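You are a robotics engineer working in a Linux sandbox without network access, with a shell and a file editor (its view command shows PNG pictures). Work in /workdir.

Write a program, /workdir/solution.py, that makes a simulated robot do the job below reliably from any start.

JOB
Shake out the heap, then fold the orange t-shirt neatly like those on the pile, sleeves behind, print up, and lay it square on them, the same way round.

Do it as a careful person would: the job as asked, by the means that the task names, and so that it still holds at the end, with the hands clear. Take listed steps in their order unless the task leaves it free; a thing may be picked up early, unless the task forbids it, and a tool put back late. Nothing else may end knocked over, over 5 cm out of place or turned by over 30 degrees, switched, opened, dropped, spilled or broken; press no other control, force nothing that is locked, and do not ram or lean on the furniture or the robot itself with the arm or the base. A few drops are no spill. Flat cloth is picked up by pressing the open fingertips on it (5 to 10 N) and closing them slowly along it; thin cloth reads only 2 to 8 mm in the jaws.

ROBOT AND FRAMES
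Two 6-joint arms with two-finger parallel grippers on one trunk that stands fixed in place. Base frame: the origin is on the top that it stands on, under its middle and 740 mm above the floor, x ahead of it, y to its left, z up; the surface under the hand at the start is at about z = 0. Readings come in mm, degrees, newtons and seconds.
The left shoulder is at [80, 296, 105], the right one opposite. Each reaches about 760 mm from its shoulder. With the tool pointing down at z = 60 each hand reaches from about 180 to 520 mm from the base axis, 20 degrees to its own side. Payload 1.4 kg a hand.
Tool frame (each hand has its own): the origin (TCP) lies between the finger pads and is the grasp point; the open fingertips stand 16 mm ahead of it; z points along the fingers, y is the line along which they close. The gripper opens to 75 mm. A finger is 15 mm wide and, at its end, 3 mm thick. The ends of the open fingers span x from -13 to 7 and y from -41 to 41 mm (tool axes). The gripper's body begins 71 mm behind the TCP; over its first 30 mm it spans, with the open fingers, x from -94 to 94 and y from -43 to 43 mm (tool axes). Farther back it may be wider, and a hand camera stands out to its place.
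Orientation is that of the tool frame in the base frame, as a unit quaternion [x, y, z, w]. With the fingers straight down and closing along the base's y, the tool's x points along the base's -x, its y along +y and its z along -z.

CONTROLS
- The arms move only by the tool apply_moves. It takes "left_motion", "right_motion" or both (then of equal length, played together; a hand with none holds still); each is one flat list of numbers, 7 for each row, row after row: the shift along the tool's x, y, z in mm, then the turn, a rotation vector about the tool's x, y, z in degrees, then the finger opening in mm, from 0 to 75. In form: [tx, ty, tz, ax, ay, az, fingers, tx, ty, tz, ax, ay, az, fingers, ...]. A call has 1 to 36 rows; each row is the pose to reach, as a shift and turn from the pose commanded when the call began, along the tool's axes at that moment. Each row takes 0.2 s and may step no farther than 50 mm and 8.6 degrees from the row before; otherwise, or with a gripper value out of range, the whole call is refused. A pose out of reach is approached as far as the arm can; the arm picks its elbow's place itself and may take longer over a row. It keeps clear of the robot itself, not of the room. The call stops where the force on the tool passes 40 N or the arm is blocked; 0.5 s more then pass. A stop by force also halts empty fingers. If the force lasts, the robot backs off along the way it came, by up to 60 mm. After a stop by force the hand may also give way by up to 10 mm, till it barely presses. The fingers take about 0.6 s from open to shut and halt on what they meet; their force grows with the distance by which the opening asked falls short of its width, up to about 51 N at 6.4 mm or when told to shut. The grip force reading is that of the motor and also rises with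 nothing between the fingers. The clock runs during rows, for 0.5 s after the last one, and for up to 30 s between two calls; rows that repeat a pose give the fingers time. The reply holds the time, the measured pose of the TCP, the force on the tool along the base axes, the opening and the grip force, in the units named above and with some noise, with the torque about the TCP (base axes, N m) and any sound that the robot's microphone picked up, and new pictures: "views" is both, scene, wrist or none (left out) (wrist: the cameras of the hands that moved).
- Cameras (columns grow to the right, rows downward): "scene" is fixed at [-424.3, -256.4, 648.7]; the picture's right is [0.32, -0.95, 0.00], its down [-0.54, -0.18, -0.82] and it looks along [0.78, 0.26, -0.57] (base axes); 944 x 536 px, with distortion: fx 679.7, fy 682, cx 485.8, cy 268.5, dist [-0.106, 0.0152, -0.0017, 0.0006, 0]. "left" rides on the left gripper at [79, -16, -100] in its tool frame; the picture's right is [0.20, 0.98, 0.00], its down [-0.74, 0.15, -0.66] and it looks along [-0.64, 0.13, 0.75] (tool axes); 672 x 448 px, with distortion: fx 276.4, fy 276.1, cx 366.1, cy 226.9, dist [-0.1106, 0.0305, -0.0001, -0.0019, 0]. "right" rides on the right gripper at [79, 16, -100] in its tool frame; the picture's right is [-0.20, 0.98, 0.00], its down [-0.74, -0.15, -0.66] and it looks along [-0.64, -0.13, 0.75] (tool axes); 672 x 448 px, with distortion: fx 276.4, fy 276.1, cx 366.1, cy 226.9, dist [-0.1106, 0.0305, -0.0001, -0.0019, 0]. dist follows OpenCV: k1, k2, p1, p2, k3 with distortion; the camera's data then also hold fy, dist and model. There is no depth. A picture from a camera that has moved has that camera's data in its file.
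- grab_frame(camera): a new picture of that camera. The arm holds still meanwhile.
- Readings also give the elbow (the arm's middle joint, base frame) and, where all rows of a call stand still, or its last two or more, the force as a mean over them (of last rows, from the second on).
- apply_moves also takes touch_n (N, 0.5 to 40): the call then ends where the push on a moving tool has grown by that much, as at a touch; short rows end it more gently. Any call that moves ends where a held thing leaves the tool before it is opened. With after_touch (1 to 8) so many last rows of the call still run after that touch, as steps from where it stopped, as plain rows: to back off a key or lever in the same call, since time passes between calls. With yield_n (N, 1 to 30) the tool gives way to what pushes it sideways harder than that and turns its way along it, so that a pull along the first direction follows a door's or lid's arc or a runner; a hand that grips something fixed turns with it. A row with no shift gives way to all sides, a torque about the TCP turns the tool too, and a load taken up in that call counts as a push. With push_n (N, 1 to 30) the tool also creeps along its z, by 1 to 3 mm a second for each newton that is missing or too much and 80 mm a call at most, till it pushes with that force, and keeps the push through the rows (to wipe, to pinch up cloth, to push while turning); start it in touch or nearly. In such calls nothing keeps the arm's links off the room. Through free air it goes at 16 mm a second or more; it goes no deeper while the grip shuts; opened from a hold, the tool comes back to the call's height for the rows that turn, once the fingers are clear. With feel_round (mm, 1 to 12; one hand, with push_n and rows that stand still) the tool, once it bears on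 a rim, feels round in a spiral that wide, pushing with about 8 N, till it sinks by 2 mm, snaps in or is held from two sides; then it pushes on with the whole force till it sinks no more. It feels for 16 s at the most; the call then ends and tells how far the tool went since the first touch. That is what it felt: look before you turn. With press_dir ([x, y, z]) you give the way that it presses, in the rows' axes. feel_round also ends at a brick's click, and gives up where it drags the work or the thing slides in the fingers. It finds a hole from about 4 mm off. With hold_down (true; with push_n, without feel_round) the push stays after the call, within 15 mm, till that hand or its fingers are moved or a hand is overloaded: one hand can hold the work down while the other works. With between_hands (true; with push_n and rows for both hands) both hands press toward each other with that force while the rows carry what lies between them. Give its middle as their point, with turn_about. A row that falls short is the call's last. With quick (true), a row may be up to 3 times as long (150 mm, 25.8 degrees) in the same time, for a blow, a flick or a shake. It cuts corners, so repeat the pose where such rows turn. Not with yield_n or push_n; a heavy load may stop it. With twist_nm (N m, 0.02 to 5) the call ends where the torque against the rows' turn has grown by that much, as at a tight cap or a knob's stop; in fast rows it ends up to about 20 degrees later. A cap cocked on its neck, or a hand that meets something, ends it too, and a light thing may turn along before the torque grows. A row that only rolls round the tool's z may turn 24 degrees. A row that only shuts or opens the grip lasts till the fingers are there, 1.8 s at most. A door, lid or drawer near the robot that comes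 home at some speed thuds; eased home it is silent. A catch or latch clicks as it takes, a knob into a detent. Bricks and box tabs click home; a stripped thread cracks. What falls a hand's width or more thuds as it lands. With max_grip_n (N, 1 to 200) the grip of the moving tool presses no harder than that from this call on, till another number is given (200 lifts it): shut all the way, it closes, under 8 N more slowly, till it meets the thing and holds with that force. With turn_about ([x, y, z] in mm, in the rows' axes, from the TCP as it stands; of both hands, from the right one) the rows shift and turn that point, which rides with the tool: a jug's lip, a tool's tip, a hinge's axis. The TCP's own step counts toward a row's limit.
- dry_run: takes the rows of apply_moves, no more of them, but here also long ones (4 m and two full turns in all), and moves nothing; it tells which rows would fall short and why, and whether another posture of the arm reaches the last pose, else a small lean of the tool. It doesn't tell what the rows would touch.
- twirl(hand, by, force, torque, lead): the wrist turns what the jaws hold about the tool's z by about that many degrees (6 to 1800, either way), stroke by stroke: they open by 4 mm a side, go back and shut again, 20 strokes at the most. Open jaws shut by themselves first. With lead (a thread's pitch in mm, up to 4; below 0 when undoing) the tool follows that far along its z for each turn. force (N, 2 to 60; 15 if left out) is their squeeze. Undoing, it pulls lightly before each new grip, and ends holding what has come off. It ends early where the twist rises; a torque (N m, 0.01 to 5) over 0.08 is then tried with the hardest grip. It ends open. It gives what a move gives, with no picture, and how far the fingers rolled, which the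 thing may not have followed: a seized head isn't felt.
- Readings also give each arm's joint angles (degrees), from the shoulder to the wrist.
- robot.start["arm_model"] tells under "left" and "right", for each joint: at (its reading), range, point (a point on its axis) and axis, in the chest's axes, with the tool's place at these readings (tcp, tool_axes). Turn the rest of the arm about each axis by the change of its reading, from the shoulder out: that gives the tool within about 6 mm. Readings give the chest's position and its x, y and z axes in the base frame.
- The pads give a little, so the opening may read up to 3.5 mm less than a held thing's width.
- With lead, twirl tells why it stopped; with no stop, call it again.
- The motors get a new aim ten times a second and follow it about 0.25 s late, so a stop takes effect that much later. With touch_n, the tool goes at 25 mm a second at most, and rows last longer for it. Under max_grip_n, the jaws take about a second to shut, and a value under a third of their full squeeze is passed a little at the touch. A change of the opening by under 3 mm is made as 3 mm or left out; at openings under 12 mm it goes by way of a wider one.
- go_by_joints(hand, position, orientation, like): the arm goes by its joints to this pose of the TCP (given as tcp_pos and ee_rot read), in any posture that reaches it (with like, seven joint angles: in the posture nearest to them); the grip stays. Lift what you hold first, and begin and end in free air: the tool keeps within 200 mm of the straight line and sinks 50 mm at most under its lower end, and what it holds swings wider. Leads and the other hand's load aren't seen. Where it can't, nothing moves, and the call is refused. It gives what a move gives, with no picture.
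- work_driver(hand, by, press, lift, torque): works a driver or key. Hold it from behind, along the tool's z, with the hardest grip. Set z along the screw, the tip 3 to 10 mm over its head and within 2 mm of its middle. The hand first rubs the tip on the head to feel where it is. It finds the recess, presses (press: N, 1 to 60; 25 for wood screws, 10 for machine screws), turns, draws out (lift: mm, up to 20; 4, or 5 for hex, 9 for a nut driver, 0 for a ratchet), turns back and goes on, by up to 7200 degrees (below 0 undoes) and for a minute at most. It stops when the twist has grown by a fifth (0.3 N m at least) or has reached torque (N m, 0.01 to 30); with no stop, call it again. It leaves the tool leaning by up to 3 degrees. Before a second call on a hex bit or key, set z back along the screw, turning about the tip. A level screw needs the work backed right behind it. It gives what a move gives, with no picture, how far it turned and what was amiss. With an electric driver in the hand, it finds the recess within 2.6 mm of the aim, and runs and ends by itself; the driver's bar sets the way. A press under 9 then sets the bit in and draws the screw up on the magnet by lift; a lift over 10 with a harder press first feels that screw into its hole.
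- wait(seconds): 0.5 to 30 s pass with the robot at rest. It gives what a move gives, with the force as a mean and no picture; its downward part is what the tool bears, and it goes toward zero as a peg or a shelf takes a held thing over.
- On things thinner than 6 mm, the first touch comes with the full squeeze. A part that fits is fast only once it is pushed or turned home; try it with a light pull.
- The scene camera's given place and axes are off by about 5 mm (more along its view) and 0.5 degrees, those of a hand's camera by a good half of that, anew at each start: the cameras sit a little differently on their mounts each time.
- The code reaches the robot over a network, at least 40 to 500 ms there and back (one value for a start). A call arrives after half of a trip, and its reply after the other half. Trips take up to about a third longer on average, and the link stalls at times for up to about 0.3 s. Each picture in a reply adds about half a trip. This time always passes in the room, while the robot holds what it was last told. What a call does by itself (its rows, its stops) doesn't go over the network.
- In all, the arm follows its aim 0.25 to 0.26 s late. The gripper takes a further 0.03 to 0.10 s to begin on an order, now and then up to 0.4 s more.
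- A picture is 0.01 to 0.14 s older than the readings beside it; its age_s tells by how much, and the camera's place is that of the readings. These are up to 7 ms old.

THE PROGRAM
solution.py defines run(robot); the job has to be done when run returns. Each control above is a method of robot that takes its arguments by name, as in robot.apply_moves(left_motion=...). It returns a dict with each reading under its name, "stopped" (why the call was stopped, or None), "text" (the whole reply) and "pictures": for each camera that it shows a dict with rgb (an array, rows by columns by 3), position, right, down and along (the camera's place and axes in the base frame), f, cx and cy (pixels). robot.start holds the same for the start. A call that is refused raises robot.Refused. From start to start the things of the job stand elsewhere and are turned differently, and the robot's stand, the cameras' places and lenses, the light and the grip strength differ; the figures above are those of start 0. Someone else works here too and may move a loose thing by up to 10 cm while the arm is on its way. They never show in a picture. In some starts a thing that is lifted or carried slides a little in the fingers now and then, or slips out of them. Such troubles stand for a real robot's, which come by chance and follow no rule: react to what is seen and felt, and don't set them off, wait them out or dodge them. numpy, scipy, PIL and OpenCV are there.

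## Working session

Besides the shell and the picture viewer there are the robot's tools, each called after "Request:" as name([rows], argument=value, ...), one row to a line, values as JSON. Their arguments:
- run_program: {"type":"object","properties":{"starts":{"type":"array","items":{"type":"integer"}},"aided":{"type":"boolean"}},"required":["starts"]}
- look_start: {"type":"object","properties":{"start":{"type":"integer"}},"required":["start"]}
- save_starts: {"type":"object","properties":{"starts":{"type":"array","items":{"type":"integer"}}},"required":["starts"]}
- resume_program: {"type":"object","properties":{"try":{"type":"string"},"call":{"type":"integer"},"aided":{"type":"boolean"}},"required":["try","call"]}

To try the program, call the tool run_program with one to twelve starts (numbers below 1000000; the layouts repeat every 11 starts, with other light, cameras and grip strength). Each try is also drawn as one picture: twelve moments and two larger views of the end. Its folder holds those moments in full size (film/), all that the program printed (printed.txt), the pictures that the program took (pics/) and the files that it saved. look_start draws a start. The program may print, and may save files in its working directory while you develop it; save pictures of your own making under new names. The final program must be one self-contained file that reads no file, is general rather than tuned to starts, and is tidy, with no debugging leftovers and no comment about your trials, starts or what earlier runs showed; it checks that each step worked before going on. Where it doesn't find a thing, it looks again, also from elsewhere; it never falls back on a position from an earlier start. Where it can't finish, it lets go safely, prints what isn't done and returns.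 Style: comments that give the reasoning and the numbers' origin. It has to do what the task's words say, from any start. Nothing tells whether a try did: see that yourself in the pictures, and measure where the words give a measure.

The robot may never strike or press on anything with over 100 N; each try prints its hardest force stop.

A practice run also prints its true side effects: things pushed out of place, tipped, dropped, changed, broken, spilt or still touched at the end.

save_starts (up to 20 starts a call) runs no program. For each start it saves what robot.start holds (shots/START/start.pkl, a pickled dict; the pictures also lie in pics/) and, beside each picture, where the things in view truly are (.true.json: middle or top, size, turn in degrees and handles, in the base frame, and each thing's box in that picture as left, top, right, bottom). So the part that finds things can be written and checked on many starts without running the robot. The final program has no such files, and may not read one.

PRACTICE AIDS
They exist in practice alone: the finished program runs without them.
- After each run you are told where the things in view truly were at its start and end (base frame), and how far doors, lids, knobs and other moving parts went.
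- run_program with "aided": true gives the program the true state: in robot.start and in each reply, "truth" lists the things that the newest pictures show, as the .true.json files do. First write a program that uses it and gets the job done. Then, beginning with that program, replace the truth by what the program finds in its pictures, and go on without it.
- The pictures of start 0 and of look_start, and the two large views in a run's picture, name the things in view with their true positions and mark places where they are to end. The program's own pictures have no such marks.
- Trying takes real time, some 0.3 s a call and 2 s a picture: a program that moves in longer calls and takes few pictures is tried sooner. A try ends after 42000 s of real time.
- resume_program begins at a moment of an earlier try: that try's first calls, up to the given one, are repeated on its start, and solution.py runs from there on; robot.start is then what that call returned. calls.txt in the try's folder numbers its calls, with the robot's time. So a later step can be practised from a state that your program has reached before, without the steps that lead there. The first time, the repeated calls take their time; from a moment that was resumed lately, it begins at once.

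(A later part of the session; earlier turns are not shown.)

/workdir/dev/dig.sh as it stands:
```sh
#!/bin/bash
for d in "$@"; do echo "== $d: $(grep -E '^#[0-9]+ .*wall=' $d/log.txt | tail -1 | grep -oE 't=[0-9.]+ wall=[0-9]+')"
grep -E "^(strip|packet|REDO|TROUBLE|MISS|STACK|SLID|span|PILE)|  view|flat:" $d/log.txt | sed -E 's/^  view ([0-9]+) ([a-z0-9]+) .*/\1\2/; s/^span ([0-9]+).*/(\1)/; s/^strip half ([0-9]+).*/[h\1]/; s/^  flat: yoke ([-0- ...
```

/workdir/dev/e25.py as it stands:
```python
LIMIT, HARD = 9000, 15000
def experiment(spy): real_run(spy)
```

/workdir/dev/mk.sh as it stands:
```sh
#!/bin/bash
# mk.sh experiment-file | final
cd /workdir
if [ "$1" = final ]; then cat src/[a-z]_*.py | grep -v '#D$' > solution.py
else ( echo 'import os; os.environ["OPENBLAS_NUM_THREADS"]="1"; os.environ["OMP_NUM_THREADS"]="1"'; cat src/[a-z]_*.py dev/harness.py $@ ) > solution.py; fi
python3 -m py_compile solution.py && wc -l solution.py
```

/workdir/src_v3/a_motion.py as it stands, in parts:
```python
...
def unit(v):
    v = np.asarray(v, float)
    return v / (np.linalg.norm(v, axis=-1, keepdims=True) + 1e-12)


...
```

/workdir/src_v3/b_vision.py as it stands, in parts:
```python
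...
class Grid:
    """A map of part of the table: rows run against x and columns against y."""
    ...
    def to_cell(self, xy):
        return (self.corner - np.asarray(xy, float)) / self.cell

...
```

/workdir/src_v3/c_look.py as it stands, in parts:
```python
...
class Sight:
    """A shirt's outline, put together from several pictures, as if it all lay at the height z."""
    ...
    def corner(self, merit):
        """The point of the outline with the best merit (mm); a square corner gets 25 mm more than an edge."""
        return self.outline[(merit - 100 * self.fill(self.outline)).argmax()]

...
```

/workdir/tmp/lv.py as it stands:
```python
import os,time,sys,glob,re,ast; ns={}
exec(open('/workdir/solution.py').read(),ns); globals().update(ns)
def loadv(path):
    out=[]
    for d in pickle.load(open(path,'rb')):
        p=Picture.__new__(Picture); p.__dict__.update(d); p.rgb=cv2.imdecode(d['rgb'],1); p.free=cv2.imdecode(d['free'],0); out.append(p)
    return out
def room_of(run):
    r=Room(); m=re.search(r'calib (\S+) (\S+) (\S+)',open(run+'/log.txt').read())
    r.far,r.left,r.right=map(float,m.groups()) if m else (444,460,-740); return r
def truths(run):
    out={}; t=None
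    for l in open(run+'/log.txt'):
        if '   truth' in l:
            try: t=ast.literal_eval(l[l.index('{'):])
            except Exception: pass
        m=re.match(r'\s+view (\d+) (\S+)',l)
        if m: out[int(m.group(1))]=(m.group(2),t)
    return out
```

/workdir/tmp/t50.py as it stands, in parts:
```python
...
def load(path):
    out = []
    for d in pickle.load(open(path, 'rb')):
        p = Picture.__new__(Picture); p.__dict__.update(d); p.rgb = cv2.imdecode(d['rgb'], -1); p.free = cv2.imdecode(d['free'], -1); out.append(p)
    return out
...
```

```bash
cd /workdir/tmp; for f in fake.py t80.py t81.py t82.py t87.py t85.py; do echo "== $f"; cat $f; done
```

```text
== fake.py
# a kinematic stand-in for the robot, to catch programming errors and to look at planned paths
import pickle,numpy as np
from scipy.spatial.transform import Rotation as Rot
class Fake:
    class Refused(Exception): pass
    def __init__(s,ns,st=0):
        s.ns=ns; s.start=pickle.load(open(f'/workdir/shots/{st}/start.pkl','rb')); s.r=dict(s.start); s.r.pop('truth',None)
        s.arms={h:ns['Arm'](h,s.start,ns['Room']()) for h in ns['HANDS']}; s.q={h:a.zero.copy() for h,a in s.arms.items()}
        s.cmd={h:a.commanded for h,a in s.arms.items()}; s.t=0; s.worst=(1e9,)
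    def ik(s,h,p,R):
        a=s.arms[h]; q=s.q[h].copy(); probe=np.vstack([np.zeros(6),.02*np.eye(6)])
        for _ in range(30):
            t,A,_=a.read_pose(q+probe); m=np.hstack([t-p,3*s.ns['turn_between'](R,A)])
            if np.abs(m[0]).max()<.05: break
            J=(m[1:]-m[0])/.02; d=np.linalg.solve(J@J.T+.01*np.eye(6),-J@m[0]); q=np.clip(q+d*min(1,15/np.abs(d).max()),a.limits[:,0]-2,a.limits[:,1]+2)
        if np.abs(m[0]).max()>3: print('  IK miss',h,m[0].round(1),q.round())
        s.q[h]=q
    def reply(s):
        for h,a in s.arms.items():
            t,A,_=a.read_pose(s.q[h]); s.r[h+'_tcp_pos']=list(t[0]); s.r[h+'_ee_rot']=list(Rot.from_matrix(A[0]).as_quat()); s.r[h+'_joint angles']=list(np.insert(s.q[h],2,0))
        s.r['stopped']=None; s.r['text']=''; s.r['time']=s.t; return dict(s.r)
    def go_by_joints(s,**k): return s.reply()
    def grab_frame(s,camera): return s.reply()
    def wait(s,seconds): return s.reply()
    def apply_moves(s,**k):
        T={h:np.reshape(k[h+'_motion'],(-1,7)) for h in s.arms if h+'_motion' in k}; n=len(next(iter(T.values()))); base=dict(s.cmd); lim=3 if k.get('quick') else 1
        for i in range(n):
            for h,t in T.items():
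                p=base[h][0]+base[h][1]@t[i,:3]; R=base[h][1]@s.ns['turn'](t[i,3:6])
                if np.linalg.norm(p-s.cmd[h][0])>50*lim or np.linalg.norm(s.ns['turn_between'](s.cmd[h][1],R))>8.6*lim or not 0<=t[i,6]<=75: raise s.Refused('row %d %s'%(i,t[i]))
                s.cmd[h]=(p,R); s.ik(h,p,R); s.r[h+'_opening']=max(t[i,6],3)
            for h in T:
                a=s.arms[h]; a.room=s.room if hasattr(s,'room') else a.room; o=s.arms[s.ns['OTHER'][h]].balls(s.q[s.ns['OTHER'][h]])[None,:,:3]
                c=a.crowding(s.q[h][None],a.true_pose(s.q[h])[2],a.read_pose(s.q[h])[2],o)[0]
                if c.max()>6: print('  crowd',h,'row',i,'of',n,round(c.max()),'idx',c.argmax(),a.tip(s.q[h]).round())
        s.t+=.2*n+.5; return s.reply()
== t80.py
from lv import *
from fake import Fake
f=Fake(ns); spy=Spy(f); ns['SPY']=spy; w=Worker(spy); w.room.far=445; w.room.left,w.room.right=462,-732; f.room=w.room
for k in ('show','shots','show_box'): ns[k]=lambda *a,**k: None
ns['log']=lambda *a: None if str(a[0]).startswith('#') else print('   ',*a,flush=True)
class Stop(Exception): pass
for run in sys.argv[1:]:
    files=sorted(glob.glob('/workdir/runs/%s/v*_*.jpg'%run))
    files=[x for x in files if re.search('take|spread|hem|side',x)]
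    it=iter(files)
    def nxt():
        try: x=next(it)
        except StopIteration: raise Stop
        print(x[-20:]); w.travel(dict.fromkeys(HANDS,SURVEY),OPEN)
        return Sight(loadv(re.sub(r'_[a-z0-9]+\.jpg','.pkl',x)),w.room)
    w.find_shirt=nxt; f.t=0; w.reply['time']=0
    while True:
        try: print('RETURN', w.shake_out())
        except Stop: break
== t81.py
from lv import *
from fake import Fake
def worker(run,st):
    f=Fake(ns,0); spy=Spy(f); ns['SPY']=spy; w=Worker(spy)
    room,arms,w.wood,w.eyes,w.lead=pickle.load(open('/workdir/runs/%s/state.pkl'%run,'rb')); w.room.__dict__.update(room); f.room=w.room
    for h in HANDS:
        for k in ('offset','shift','mount_turn','mount_shift'): setattr(w.arms[h],k,arms[h][k])
    for k in ('show','shots','show_box'): ns[k]=lambda *a,**k: None
    ns['log']=lambda *a: None if str(a[0]).startswith('#') else print('   ',*a,flush=True)
    return w,f
if __name__=='__main__':
    w,f=worker('035_start70',70)
    print({h:w.arms[h].offset for h in HANDS})
    for v in (7,9):
        s=Sight(loadv('/workdir/runs/035_start70/v%02d.pkl'%v),w.room); fl=Flat(s)
        c,g,t=w.side_grasps(fl,128,128); q,c=w.pinch_postures(g,t); print(g,c,q)
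        for kind in ('read_pose','true_pose'):
            B={h:getattr(w.arms[h],kind)(q[h])[2][0] for h in HANDS}; r=w.arms['left'].radii
            d=np.linalg.norm(B['left'][:,None]-B['right'],axis=-1)-r[:,None]-r
            print(kind,[(int(i),int(j),round(d[i,j])) for i,j in zip(*np.unravel_index(np.argsort(d,axis=None)[:6],d.shape))])
        print({h:w.arms[h].true_pose(q[h])[2][0].round() for h in HANDS})
== t82.py
from t81 import *
w,f=worker('035_start70',70)
orig=w.play
def play(rows,options):
    q={h:w.arms[h].q for h in HANDS}; r=w.arms['left'].radii
    for k,row in enumerate(rows):
        q={**q,**{h:row[h][0] for h in row}}
        B={h:w.arms[h].true_pose(q[h])[2][0] for h in HANDS}
        d=np.linalg.norm(B['left'][:,None]-B['right'],axis=-1)-r[:,None]-r; i,j=np.unravel_index(d.argmin(),d.shape)
        if V: print(k,i,j,round(d[i,j]),*[w.arms[h].tip(q[h]).round() for h in HANDS],'cam',B['left'][17].round(),q['left'].round(),q['right'].round())
    return orig(rows,options)
w.play=play
for v in (7,13):
    V=0; w.travel(dict.fromkeys(HANDS,SURVEY),OPEN); V=1
    s=Sight(loadv('/workdir/runs/035_start70/v%02d.pkl'%v),w.room); fl=Flat(s)
    def stop(*a): raise KeyError
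    w.press=stop
    try: w.lay_crosswise(fl,128,128) if v==7 else w.hang_by_hem(fl)
    except KeyError: pass
== t87.py
from t81 import *
w,f=worker('035_start63',63)
print(w.arms['right'].limits)
w.half=np.array([180.5,165.7])/2+[6,3]; w.pile=np.array([278.6,-520.9,-1.7])
keep=np.array([230.2,107])+np.array([[-1,-1],[-1,1],[1,1],[1,-1]])*90@[direction(33),direction(123)]
o=w.push_postures
def pp(pose,push):
    r=o(pose,push); print(pose,push,round(min(r[0],1e6)),r[1]); return r
w.push_postures=pp
print(w.cramped(along_arcs(w.pile[None,None],np.array([[[90,325,0.]]]),np.linspace(0,1,7)),np.array([90.]),keep))
t=time.time(); print(w.plan_push(np.array([278,-200,0.]),np.array([12,22,9]),keep), time.time()-t)
== t85.py
import pickle,numpy as np
R=pickle.load(open('rows.pkl','rb'))
out=[]
for rows in R:
    for i,r in enumerate(rows[:-1]):
        if r['tag']!='hem' or r['missed'] or r['hem'][0] is None: continue
        hem,down,width,mis=r['hem']; c=np.array(r['t']['own_corners'])[:,:2]; l=np.array([-down[1],down[0]])
        ends=[hem+l*width/2,hem-l*width/2]; d=min(max(np.linalg.norm(ends[0]-c[a]),np.linalg.norm(ends[1]-c[1-a])) for a in (0,1))
        n=rows[i+1]
        out.append((rows[i-1]['tag'][:6] if i else '', rows[i-1]['span'] if i else 0, r['run'],r['v'],np.degrees(np.arctan2(down[1],down[0])),width,mis,r['area']/1000,d,r['span'],n['open'],n['area']/1000))
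for o in sorted(out,key=lambda o:(o[0],abs(o[4])>60,o[6])): print('%-7s(%3.0f) %-12s v%-2d down %4.0f w %3.0f mis %.1f area %3.0f true %3.0f span %3.0f -> %s %3.0f'%o)
```

```bash
cd /workdir/runs; ../dev/dig.sh 035_* | fold -w 250; cat ../tmp/lv.py; cat ../tmp/t86.py
```

```text
== 035_start60: t=550.0 wall=5635
1pile 2take 3take 4spread (410) 5spread (331) 6hem (245) {-0.8 3580 T} 7side96 (311) [h92] 8strip 9fold1 [h94] 10strip 11half P 12packet P 13packet 14pile 15pile 16pile SLID P 17packet P 18packet STACK load [-6.2 -6.5  6. ] edges [[ 5.9 14.9] 19pile 
20pile SLID P 21packet 
== 035_start61: t=618.4 wall=9638
1pile 2take 3spread (432) 4spread (430) 5hem (261) 6hem (246) {-0.3 0 F} 7side128 (281) {-1.4 3680 T} 8side96 (309) [h79] 9strip 10fold1 [h79] 11strip 12half P 13packet REDO:the folded shirt is not square, or not as large as those on the pile 14take 
15take 16spread (315) 17spread (346) 18take 19spread (387) 20spread MISSED 21spread (220) 
== 035_start62: t=609.2 wall=9359
1pile 2take 3take 4spread (402) 5take 6take 7spread (431) 8spread (289) 9spread (291) 10spread (210) {-0.7 2216 T} 11side128 (229) 12spread (219) 13spread (225) 14spread (224) {-1.2 2664 T} 15take 16take 
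== 035_start63: t=754.3 wall=9191
1pile 2take 3spread (407) 4spread (125) 5spread (371) 6spread (192) 7hem (210) 8hem (268) 9spread (235) 10spread (379) 11hem (266) {-0.3 0 F} 12side128 (316) {-1.2 3836 T} 13side95 (347) [h77] 14strip 15fold1 [h82] 16strip 17half P 18packet P 19packe
t 20pile 21pile 22pile SLID REDO:the pile could not be slid to its place 23take 24take 
== 035_start64: t=541.1 wall=6212
1pile 2take 3spread (425) 4spread (432) 5hem (255) {-2.1 0 F} 6side128 (319) {-1.8 3704 T} 7side95 (346) [h90] 8strip 9fold1 [h92] 10strip 11half P 12packet P 13packet 14pile 15pile 16pile SLID P 17packet P 18packet STACK load [ 7.5 10.7  5. ] edges 
[[-8.6 -7.5] 19pile 20pile SLID P 21packet 
== 035_start65: t=676.1 wall=9002
1pile 2take 3take 4spread (395) 5spread (228) 6spread (228) 7spread (220) 8hem (268) 9hem (229) 10spread (303) {-1.3 0 F} 11hem (143) 12take 13take 14spread (427) 15spread (328) 16hem (247) {-1.7 3948 T} 17side96 (321) [h98] 18strip REDO:the near sle
eve is tucked under {-1.3 0 F} 19side128 (323) 
== 035_start66: t=542.9 wall=7039
1pile 2take 3take 4take 5spread (382) 6hem (266) {-1.6 0 F} 7side128 (296) {-0.6 3720 T} 8side96 (346) [h90] 9strip 10fold1 [h93] 11strip 12half P 13packet P 14packet 15pile 16pile SLID P 17packet P 18packet STACK load [ 4.8 -1.3  6. ] edges [[-6.7 1
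6.3] 19pile SLID P 20packet 
== 035_start67: t=714.1 wall=9236
1pile 2take 3pile 4pile 5pile SLID 6take 7take 8take 9take 10spread (423) 11spread (221) TROUBLE:a move was cut short: stopped in row 10 (right hand): the arm was blocked (forearm on the robot's body); the commanded pose is now the measured one 12tak
e 13spread (409) 14spread (254) 15hem (214) 16spread (233) 17hem (227) 18hem (209) 19spread (242) 20hem (272) 21spread (238) 
== 035_start68: t=511.0 wall=5462
1pile 2take 3take 4spread (430) {-2.0 0 F} 5side128 (318) {-1.5 3776 T} 6side95 (341) [h84] 7strip 8fold1 [h86] 9strip 10half P 11packet P 12packet 13pile 14pile 15pile SLID P 16packet P 17packet STACK load [0.4 8.3 7. ] edges [[-5.9 -0.6] 18pile 19p
ile 20pile SLID P 21packet 
== 035_start69: t=1000.6 wall=10931
1pile 2take 3spread (376) 4take 5spread (427) 6spread (243) 7hem (275) {-0.3 3660 T} 8spread (375) 9hem (270) {-0.0 0 F} 10side128 (258) {-1.1 1156 T} 11side96 (324) [h85] 12strip 13fold1 [h84] 14strip 15half MISSED [h80] 16strip 17half P 18packet RE
DO:the folded shirt is not square, or not as large as those on the pile 19take 20take 21spread (425) 22hem (241) {-1.6 4036 T} 23side96 (335) [h92] 24strip 25fold1 [h84] 26strip 27half P 28packet P 29packet 30pile 31pile 32pile 33pile 34pile SLID P 3
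5packet REDO:a move was cut short: stopped in row 4 (left hand): the force on the tool passed its limit at 40 N (the readings are from after the stop); the commanded pose is now the measured one 36take 37pile 38pile SLID 
== 035_start70: t=677.7 wall=9161
1pile 2take 3take 4spread (432) 5spread (432) 6hem (250) {-2.6 0 F} 7side128 MISSED {-2.2 0 F} 8side128 MISSED {-2.3 0 F} 9side128 (314) {-2.0 3844 T} 10side96 (344) [h88] 11strip REDO:one of the hem's corners is not where it should be {-1.6 0 F} 12s
ide128 (327) 13hem MISSED 14hem (242) 15hem (223) 16spread (231) 17hem (268) 18spread (251) 19spread (239) 20spread (180) 21hem (184) 22hem (212) 
== 035_start71: t=663.5 wall=7071
1pile 2take 3spread (428) 4spread (267) 5spread (384) 6hem (267) {-1.0 3388 T} 7side96 (320) [h97] 8strip 9fold1 [h97] 10strip 11half P 12packet P 13packet 14pile 15pile 16pile SLID P 17packet P 18packet STACK load [2.6 0.4 7. ] edges [[-6.2  8.7] 19
pile 20pile 21pile 22pile 23pile SLID P 24packet 
import os,time,sys,glob,re,ast; ns={}
exec(open('/workdir/solution.py').read(),ns); globals().update(ns)
def loadv(path):
    out=[]
    for d in pickle.load(open(path,'rb')):
        p=Picture.__new__(Picture); p.__dict__.update(d); p.rgb=cv2.imdecode(d['rgb'],1); p.free=cv2.imdecode(d['free'],0); out.append(p)
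    return out
def room_of(run):
    r=Room(); m=re.search(r'calib (\S+) (\S+) (\S+)',open(run+'/log.txt').read())
    r.far,r.left,r.right=map(float,m.groups()) if m else (444,460,-740); return r
def truths(run):
    out={}; t=None
    for l in open(run+'/log.txt'):
        if '   truth' in l:
            try: t=ast.literal_eval(l[l.index('{'):])
            except Exception: pass
        m=re.match(r'\s+view (\d+) (\S+)',l)
        if m: out[int(m.group(1))]=(m.group(2),t)
    return out
import pickle,numpy as np,re
R=pickle.load(open('rows.pkl','rb'))
def label(p,t):
    c=np.array(t['own_corners']+[t['neck']])[:,:2]; d=np.linalg.norm(c-p,axis=1); d[4]-=30
    return ['h','H','s','S','n'][d.argmin()] if d.min()<45 else '-'
for rows in R:
    s=''
    for i,r in enumerate(rows):
        m=re.search(r'(#[^\n]*)\nlevel',r['seg']); P=[np.array([float(x) for x in k.split()])[:2] for k in re.findall(r'\| [lr] \[([^\]]*)\]',m.group(1))] if m else []
        r['lab']=''.join(label(p,r['t']) for p in P); r['P']=P
        if r['missed']: continue
        s+=' | OPEN'*r['open']+' %d%s:%s'%(r['v'],r['tag'][:2] if r['tag'][:2]!='si' else r['tag'][4:],r['lab'])+('%.0f'%r['span'] if r['span'] else '')
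    if rows: print(rows[0]['run'][:3]+'_'+rows[0]['run'][9:],s)
pickle.dump(R,open('rows.pkl','wb'))
```

```bash
cd /workdir; dev/mk.sh dev/e25.py; cd tmp; python3 t86.py | fold -w 250; python3 -c "
import pickle
R=pickle.load(open('rows.pkl','rb')); print(R[-1][0].keys())"
```

```text
1909 solution.py
029_22  2ta:n 3ta:h 4sp:hn383 5sp:Ss433 6he:hH263 | OPEN 7128:h-306 | OPEN 891:H-323 | OPEN 10ta:H 11ta:n 12sp:Hn384 13he:hS280
029_23  2ta:s 7ta:H 8sp:-H416 9sp:-s378 10he:hH256 | OPEN 12128:-H331 13sp:-H326 | OPEN 14sp:Sh288 | OPEN 1591:Sh352
029_24  2ta:s 3ta:S 4sp:Ss427 5he:-H272 6sp:-s423 7he:hH247 | OPEN 8128:h-286 | OPEN 991:H-314 11ta:n
029_25  2ta:n 3sp:hn391 4sp:Hn393 5sp:hn408 6sp:Hn404 7sp:Hs324 8he:hH236 10ta:h 11ta:s 12sp:hs398 13he:Ss281
029_26  2ta:n 3ta:S 4sp:sS378 5he:Hh265 | OPEN 693:--330 15ta:h 16sp:hs432 17he:Sn277 1893:-s344
029_27  2ta:n 3ta:S 4sp:sS431 5he:Hh268 | OPEN 690:--324 8ta:H 9sp:-S413 10sp:sS428 11he:Hh264 | OPEN 1290:--329
029_28  2ta:n 3ta:S 4sp:Ss423 5he:-H277 6sp:nH405 7sp:-s325 8sp:-H427 9ta:H 10sp:-H427 11sp:Ss326 12sp:SH434
029_29  2ta:n 3ta:S 4sp:SH355 5sp:Ss435 6he:hH264 | OPEN 7he:-h278 8sp:Sh287 9sp:sH303 | OPEN 10128: | OPEN 11128: | OPEN 12128: | OPEN 13128: | OPEN 14128: | OPEN 15128: | OPEN 16128: | OPEN 17128: | OPEN 18128: | OPEN 19128: | OPEN 20128: | OPEN 21
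128: | OPEN 22128: | OPEN 23128: | OPEN 24128: | OPEN 25128: | OPEN 26128: | OPEN 27128: | OPEN 28128: | OPEN 29128: | OPEN 30128: | OPEN 31128: | OPEN 32128: | OPEN 33128: | OPEN 34128: | OPEN 35128: | OPEN 36128: | OPEN 37128: | OPEN 38128: | OPEN 
39128: | OPEN 40128: | OPEN 41128: | OPEN 42128: | OPEN 43128: | OPEN 44128: | OPEN 45128: | OPEN 46128: | OPEN 47128: | OPEN 48128: | OPEN 49128: | OPEN 50128: | OPEN 51128: | OPEN 52128: | OPEN 53128: | OPEN 54128:
029_30  2ta:n 3sp:Hn398 4sp:-S369 5he:Hn285 6sp:-n286 7sp:hn387 8he:Hn279 9he:Sn270 10sp:Sn267 | OPEN 11128:h-341
029_31  2ta:n 3sp:hn431 4sp:Ss428 5he:hH246 | OPEN 6128:h-342 | OPEN 791:H-342 16ta:h 17sp:hs393 18sp:Hs322
029_32  2ta:S 3ta:n 4sp:-S399 5sp:sn176 6sp:HS432 7sp:sS433 8he:Hh263 | OPEN 992:--327 17ta:h 18sp:hn399
029_4  2ta:n 3ta:h 4sp:-h431 5sp:nS321 6he:Hh264 | OPEN 796:--322 | OPEN 9ta:h 10sp:hs437 11sp:Ss409 12he:hH266
031_33  2ta:n 3ta:h 4ta:n 5sp:hn352 6ta:h 7ta:n 8sp:hn338 9sp:Hn429 10sp:hn320 11sp:Hn296 12ta:-
031_34  2ta:n 7ta:H 8ta:- 9sp:-h372 10sp:-S372 11he:Hh242 12he:Hh253 13sp:-h361 15sp:-S385
031_35  2ta:n 3ta:h 4sp:sh432 5he:nS275 6he:Hh254 7sp:Hh259 8sp:sS387 9he:Hh243 10he:Hh238 | OPEN 1197:--302 | OPEN 13ta:H 14ta:- 15sp:HS426 16sp:sS377
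031_36  2ta:n 3sp:Hn385 4sp:hn385 5sp:Hn389 6sp:Hs313 7sp:Hn427 8ta:H 9sp:Hn404 10sp:hn343 11sp:Hn386 12sp:hn360 13sp:Sn286 14ta:-
031_37  2ta:n 3ta:h 4sp:sh403 5sp:sS405 6he:Hh261 | OPEN 795:--327 13ta:- 14ta:s 15sp:Ss405 16he:hH251 | OPEN 17128:h-282 | OPEN 18sp:h-315
031_38  2ta:s 3ta:- 4sp:Ss391 5ta:S 6ta:s 7sp: 8ta:s 9sp:Ss410 10ta:S 11sp:Ss429 12sp:hs267 13sp:Ss403 14sp:Sh314 | OPEN 1595:H-337
031_39  2ta:n 3sp:hs430 4sp:Ss433 5he:hH242 | OPEN 7128:hS279 | OPEN 896:--333 | OPEN 10ta:h 11sp:hs434 12sp:Ss433 13he:hH253 | OPEN 14128:h-288 | OPEN 15sp:h-324 16sp:Hs307 | OPEN 1796:Hs351
031_40  2ta:n 3ta:- 4sp:Ss423 5he:hH266 | OPEN 6128:h-306 | OPEN 795:--343 13ta:- 14ta:h 15sp:nh376 16he:sH281 17sp:sH304 18sp:nh426
031_41  2ta:n 3ta:h 4ta:s 5sp:hs435 6sp:Ss436 7he:hH270 8he:hH266 | OPEN 9128:hS319 | OPEN 1097:H-316 16ta:S 17sp:SH433 18sp:ns171
031_42  2ta:n 3sp:hn427 4sp:hn429 7sp:Hn306 8sp:hn394 9sp:Sn291 10ta:S 11ta:H 12sp:SH410 13he:ns274 | OPEN 1495:--307
031_43  2ta:n 3sp:Hn366 4sp:HS336 5he:Hn279 6sp:hn384 7sp:Sn357 8he:hH252 9he:hH257 | OPEN 10128:h-285 | OPEN 11sp:h-327 | OPEN 12ta:h 13sp:h-424 14sp:Ss316
031_44  2ta:n 3ta:- 4ta:s 5sp:hs428 6sp:Ss393 7he:hH264 | OPEN 8128:hS307 | OPEN 995:H-319 | OPEN 11ta:h 12sp:hn426 13sp:Hn366 14he:nS275 15he:Hh261 | OPEN 1695:H-350
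035_60  2ta:n 3ta:h 4sp:-h410 5sp:-S331 6he:Hh246 | OPEN 796:H-311
035_61  2ta:n 3sp:hs432 4sp:Ss430 5he:hH262 6he:hH246 | OPEN 7128:h-282 | OPEN 896:H-309 14ta:- 15ta:- 16sp:n-316 17sp:nh346 18ta:h 19sp:-h388 21sp:Sh220
035_62  2ta:n 3ta:S 4sp:Ss402 5ta:S 6ta:s 7sp:Ss431 8sp:hs289 9sp:hS292 10sp:--211 | OPEN 11128:-n230 12sp:-s220 13sp:-s225 14sp:-s224 | OPEN 15ta:H 16ta:n
035_63  2ta:n 3sp:-n407 4sp:sn126 5sp:-s371 6sp:Sn193 7he:Sn210 8he:hH268 9sp:hH236 10sp:-s380 11he:hH266 | OPEN 12128:h-317 | OPEN 1395:-s348 23ta:- 24ta:s
035_64  2ta:n 3sp:hn426 4sp:Ss432 5he:hH256 | OPEN 6128:h-320 | OPEN 795:--347
035_65  2ta:n 3ta:h 4sp:hn395 5sp:hH229 6sp:hH229 7sp:hH220 8he:hH269 9he:hS230 10sp:hS304 | OPEN 11he:Hh144 12ta:h 13ta:- 14sp:sh427 15sp:nS329 16he:Hh248 | OPEN 1796:--322 | OPEN 19128:hS323
035_66  2ta:n 3ta:h 4ta:s 5sp:Ss382 6he:hH266 | OPEN 7128:h-297 | OPEN 896:H-346
035_67  2ta:s 7ta:h 8ta:- 9ta:h 10sp:nh423 11sp:Hh221 12ta:n 13sp:nh409 14sp:Hh255 15he:Hh214 16sp:Hh233 17he:Hh228 18he:Hh209 19sp:Hh243 20he:-s272 21sp:Hs239
035_68  2ta:s 3ta:S 4sp:Ss431 | OPEN 5128:h-318 | OPEN 695:--341
035_69  2ta:n 3sp:hn377 4ta:h 5sp:hn427 6sp:hH243 7he:-H276 | OPEN 8sp:nH375 9he:nS271 | OPEN 10128:hS259 | OPEN 1196:H-325 19ta:- 20ta:S 21sp:-S426 22he:Hh242 | OPEN 2396:--336 36ta:n
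035_70  2ta:s 3ta:S 4sp:SH432 5sp:Ss433 6he:hH250 | OPEN 9128:h-314 | OPEN 1096:H-345 | OPEN 12128:h-327 14he:hH242 15he:--223 16sp:h-232 17he:--269 18sp:--252 19sp:--240 20sp:Ss181 21he:Sn185 22he:h-213
035_71  2ta:n 3sp:sh428 4sp:sH267 5sp:s-384 6he:Hh268 | OPEN 796:H-320
dict_keys(['run', 'v', 'tag', 'span', 'missed', 'area', 'open', 'up', 'hm', 'hem', 't', 'outline', 'fill', 'seg', 'lab', 'P'])
```

```bash
cd /workdir/tmp; cat > t90.py <<'EOF'
import pickle,numpy as np,re,glob
R=pickle.load(open('rows.pkl','rb'))
sel=[]
for rows in R:
    rows=[r for r in rows if not r['missed']]
    done=[]
    for i,r in enumerate(rows):
        last=done[-1] if done else None
        if last=='L' and not r['open']:
            f=glob.glob('/workdir/runs/%s/v%02d_*.jpg'%(r['run'],r['v']))
            print(r['run'],r['v'],r['tag'],r.get('lab'),'prev',rows[i-1]['tag'],rows[i-1]['lab'],round(rows[i-1]['span']),'area %.0f'%r['area'],'hem',None if r['hem'][0] is None else (round(np.degrees(np.arctan2(r['hem'][1][1],r['hem'][1][0]))),round(r['hem'][2]),round(r['hem'][3],1)), '->', rows[i+1]['open'] if i+1<len(rows) else None)
            sel.append((r['run'],r['v']))
        if r['tag']=='hem' or (r['tag']=='spread' and r['span'] and 215<r['span']<288 and done[-2:]!=['L','L'] and r['run'][:3]=='035'): done.append('L')
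        else: done.append('o')
pickle.dump(sel,open('afterL.pkl','wb'))
EOF
python3 t90.py
```

```text
029_start24 6 spread -s prev hem -H 272 area 46880 hem (172, 239, np.float32(4.7)) -> False
029_start25 10 take h prev hem hH 236 area 74656 hem (-152, 180, np.float32(4.8)) -> False
029_start26 18 side93 -s prev hem Sn 277 area 82172 hem (160, 286, np.float32(2.5)) -> None
029_start28 6 spread nH prev hem -H 277 area 50920 hem (162, 241, np.float32(6.9)) -> False
029_start29 8 spread Sh prev hem -h 278 area 79320 hem (120, 237, np.float32(3.7)) -> False
029_start30 6 spread -n prev hem Hn 285 area 38524 hem (-108, 202, np.float32(4.6)) -> False
029_start30 9 hem Sn prev hem Hn 279 area 55440 hem (-120, 236, np.float32(3.8)) -> False
029_start30 10 spread Sn prev hem Sn 270 area 55288 hem (-94, 249, np.float32(4.2)) -> True
031_start34 12 hem Hh prev hem Hh 242 area 77656 hem (0, 290, np.float32(3.9)) -> False
031_start34 13 spread -h prev hem Hh 253 area 75128 hem (84, 203, np.float32(5.3)) -> False
031_start35 6 hem Hh prev hem nS 275 area 87128 hem (-150, 285, np.float32(2.6)) -> False
031_start35 7 spread Hh prev hem Hh 254 area 78292 hem (4, 294, np.float32(2.9)) -> False
031_start35 10 hem Hh prev hem Hh 243 area 84476 hem (2, 277, np.float32(3.3)) -> True
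031_start40 17 spread sH prev hem sH 281 area 67912 hem (-96, 201, np.float32(4.1)) -> False
031_start41 8 hem hH prev hem hH 270 area 87072 hem (0, 294, np.float32(3.7)) -> True
031_start43 6 spread hn prev hem Hn 279 area 33736 hem (-104, 182, np.float32(4.8)) -> False
031_start43 9 hem hH prev hem hH 252 area 74940 hem (4, 279, np.float32(4.0)) -> True
031_start44 15 hem Hh prev hem nS 275 area 79320 hem (-160, 280, np.float32(1.7)) -> True
035_start61 6 hem hH prev hem hH 262 area 79844 hem (2, 282, np.float32(2.4)) -> True
035_start62 13 spread -s prev spread -s 220 area 70456 hem (94, 181, np.float32(4.0)) -> False
035_start62 14 spread -s prev spread -s 225 area 72636 hem (-132, 263, np.float32(4.3)) -> True
035_start63 8 hem hH prev hem Sn 210 area 68596 hem (150, 261, np.float32(2.9)) -> False
035_start63 9 spread hH prev hem hH 268 area 72564 hem (2, 272, np.float32(3.0)) -> False
035_start65 6 spread hH prev spread hH 229 area 63412 hem (2, 224, np.float32(4.1)) -> False
035_start65 7 spread hH prev spread hH 229 area 69980 hem (86, 241, np.float32(4.5)) -> False
035_start65 9 hem hS prev hem hH 269 area 54088 hem (94, 193, np.float32(3.1)) -> False
035_start65 10 spread hS prev hem hS 230 area 72248 hem (100, 194, np.float32(5.0)) -> True
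035_start65 12 take h prev hem Hh 144 area 65660 hem (6, 241, np.float32(4.1)) -> False
035_start67 12 take n prev spread Hh 221 area 35968 hem (26, 221, np.float32(3.9)) -> False
035_start67 15 hem Hh prev spread Hh 255 area 58936 hem (-4, 254, np.float32(3.2)) -> False
035_start67 16 spread Hh prev hem Hh 214 area 68932 hem (2, 261, np.float32(3.2)) -> False
035_start67 18 hem Hh prev hem Hh 228 area 59420 hem (-4, 262, np.float32(3.8)) -> False
035_start67 19 spread Hh prev hem Hh 209 area 57836 hem (-4, 269, np.float32(2.1)) -> False
035_start67 21 spread Hs prev hem -s 272 area 64096 hem (88, 252, np.float32(5.6)) -> None
035_start69 7 hem -H prev spread hH 243 area 60564 hem (-88, 268, np.float32(4.4)) -> True
035_start70 15 hem -- prev hem hH 242 area 67240 hem (2, 273, np.float32(3.3)) -> False
035_start70 16 spread h- prev hem -- 223 area 63072 hem (-166, 195, np.float32(3.5)) -> False
035_start70 18 spread -- prev hem -- 269 area 66860 hem (-152, 210, np.float32(4.2)) -> False
035_start70 19 spread -- prev spread -- 252 area 65464 hem (-174, 202, np.float32(2.4)) -> False
035_start70 22 hem h- prev hem Sn 185 area 58580 hem (180, 234, np.float32(3.0)) -> None
035_start71 5 spread s- prev spread sH 267 area 36420 hem (178, 290, np.float32(5.2)) -> False
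```

```bash
cd /workdir/tmp; cat > t91.py <<'EOF'
from lv import *
sel=pickle.load(open('afterL.pkl','rb'))
keep=[s for s in sel if s in [('029_start25',10),('031_start34',12),('031_start34',13),('031_start35',7),('031_start43',9),('035_start62',13),('035_start63',9),('035_start65',6),('035_start65',7),('035_start65',12),('035_start67',15),('035_start67',16),('035_start67',18),('035_start67',19),('035_start69',7),('035_start70',15),('029_start24',6),('031_start43',6),('035_start71',5),('031_start40',17)]]
tiles=[]
for run,v in keep:
    d='/workdir/runs/'+run; s=Sight(loadv(d+'/v%02d.pkl'%v),room_of(d))
    im=cv2.imread(glob.glob(d+'/v%02d_*.jpg'%v)[0]); g=Grid((0,470),(-330,330),1.0)
    px=lambda p: tuple(int(round(v)) for v in g.to_cell(np.asarray(p)[:2])[::-1])
    x=s.outline[:,0]
    for side in (1,-1):
        c=s.corner(s.outline@unit([-0.6,side])-1000*(x>x.min()+150)); cv2.circle(im,px(c),10,(255,0,255),3)
    cv2.putText(im,'%s v%d'%(run[:3]+run[9:],v),(5,25),0,.9,(255,255,255),2)
    tiles.append(cv2.resize(im,None,fx=.58,fy=.58,interpolation=cv2.INTER_AREA))
cv2.imwrite('m.jpg',np.vstack([np.hstack(tiles[i:i+5]) for i in range(0,20,5)]))
EOF
python3 t91.py
```

```text
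(no output)
```

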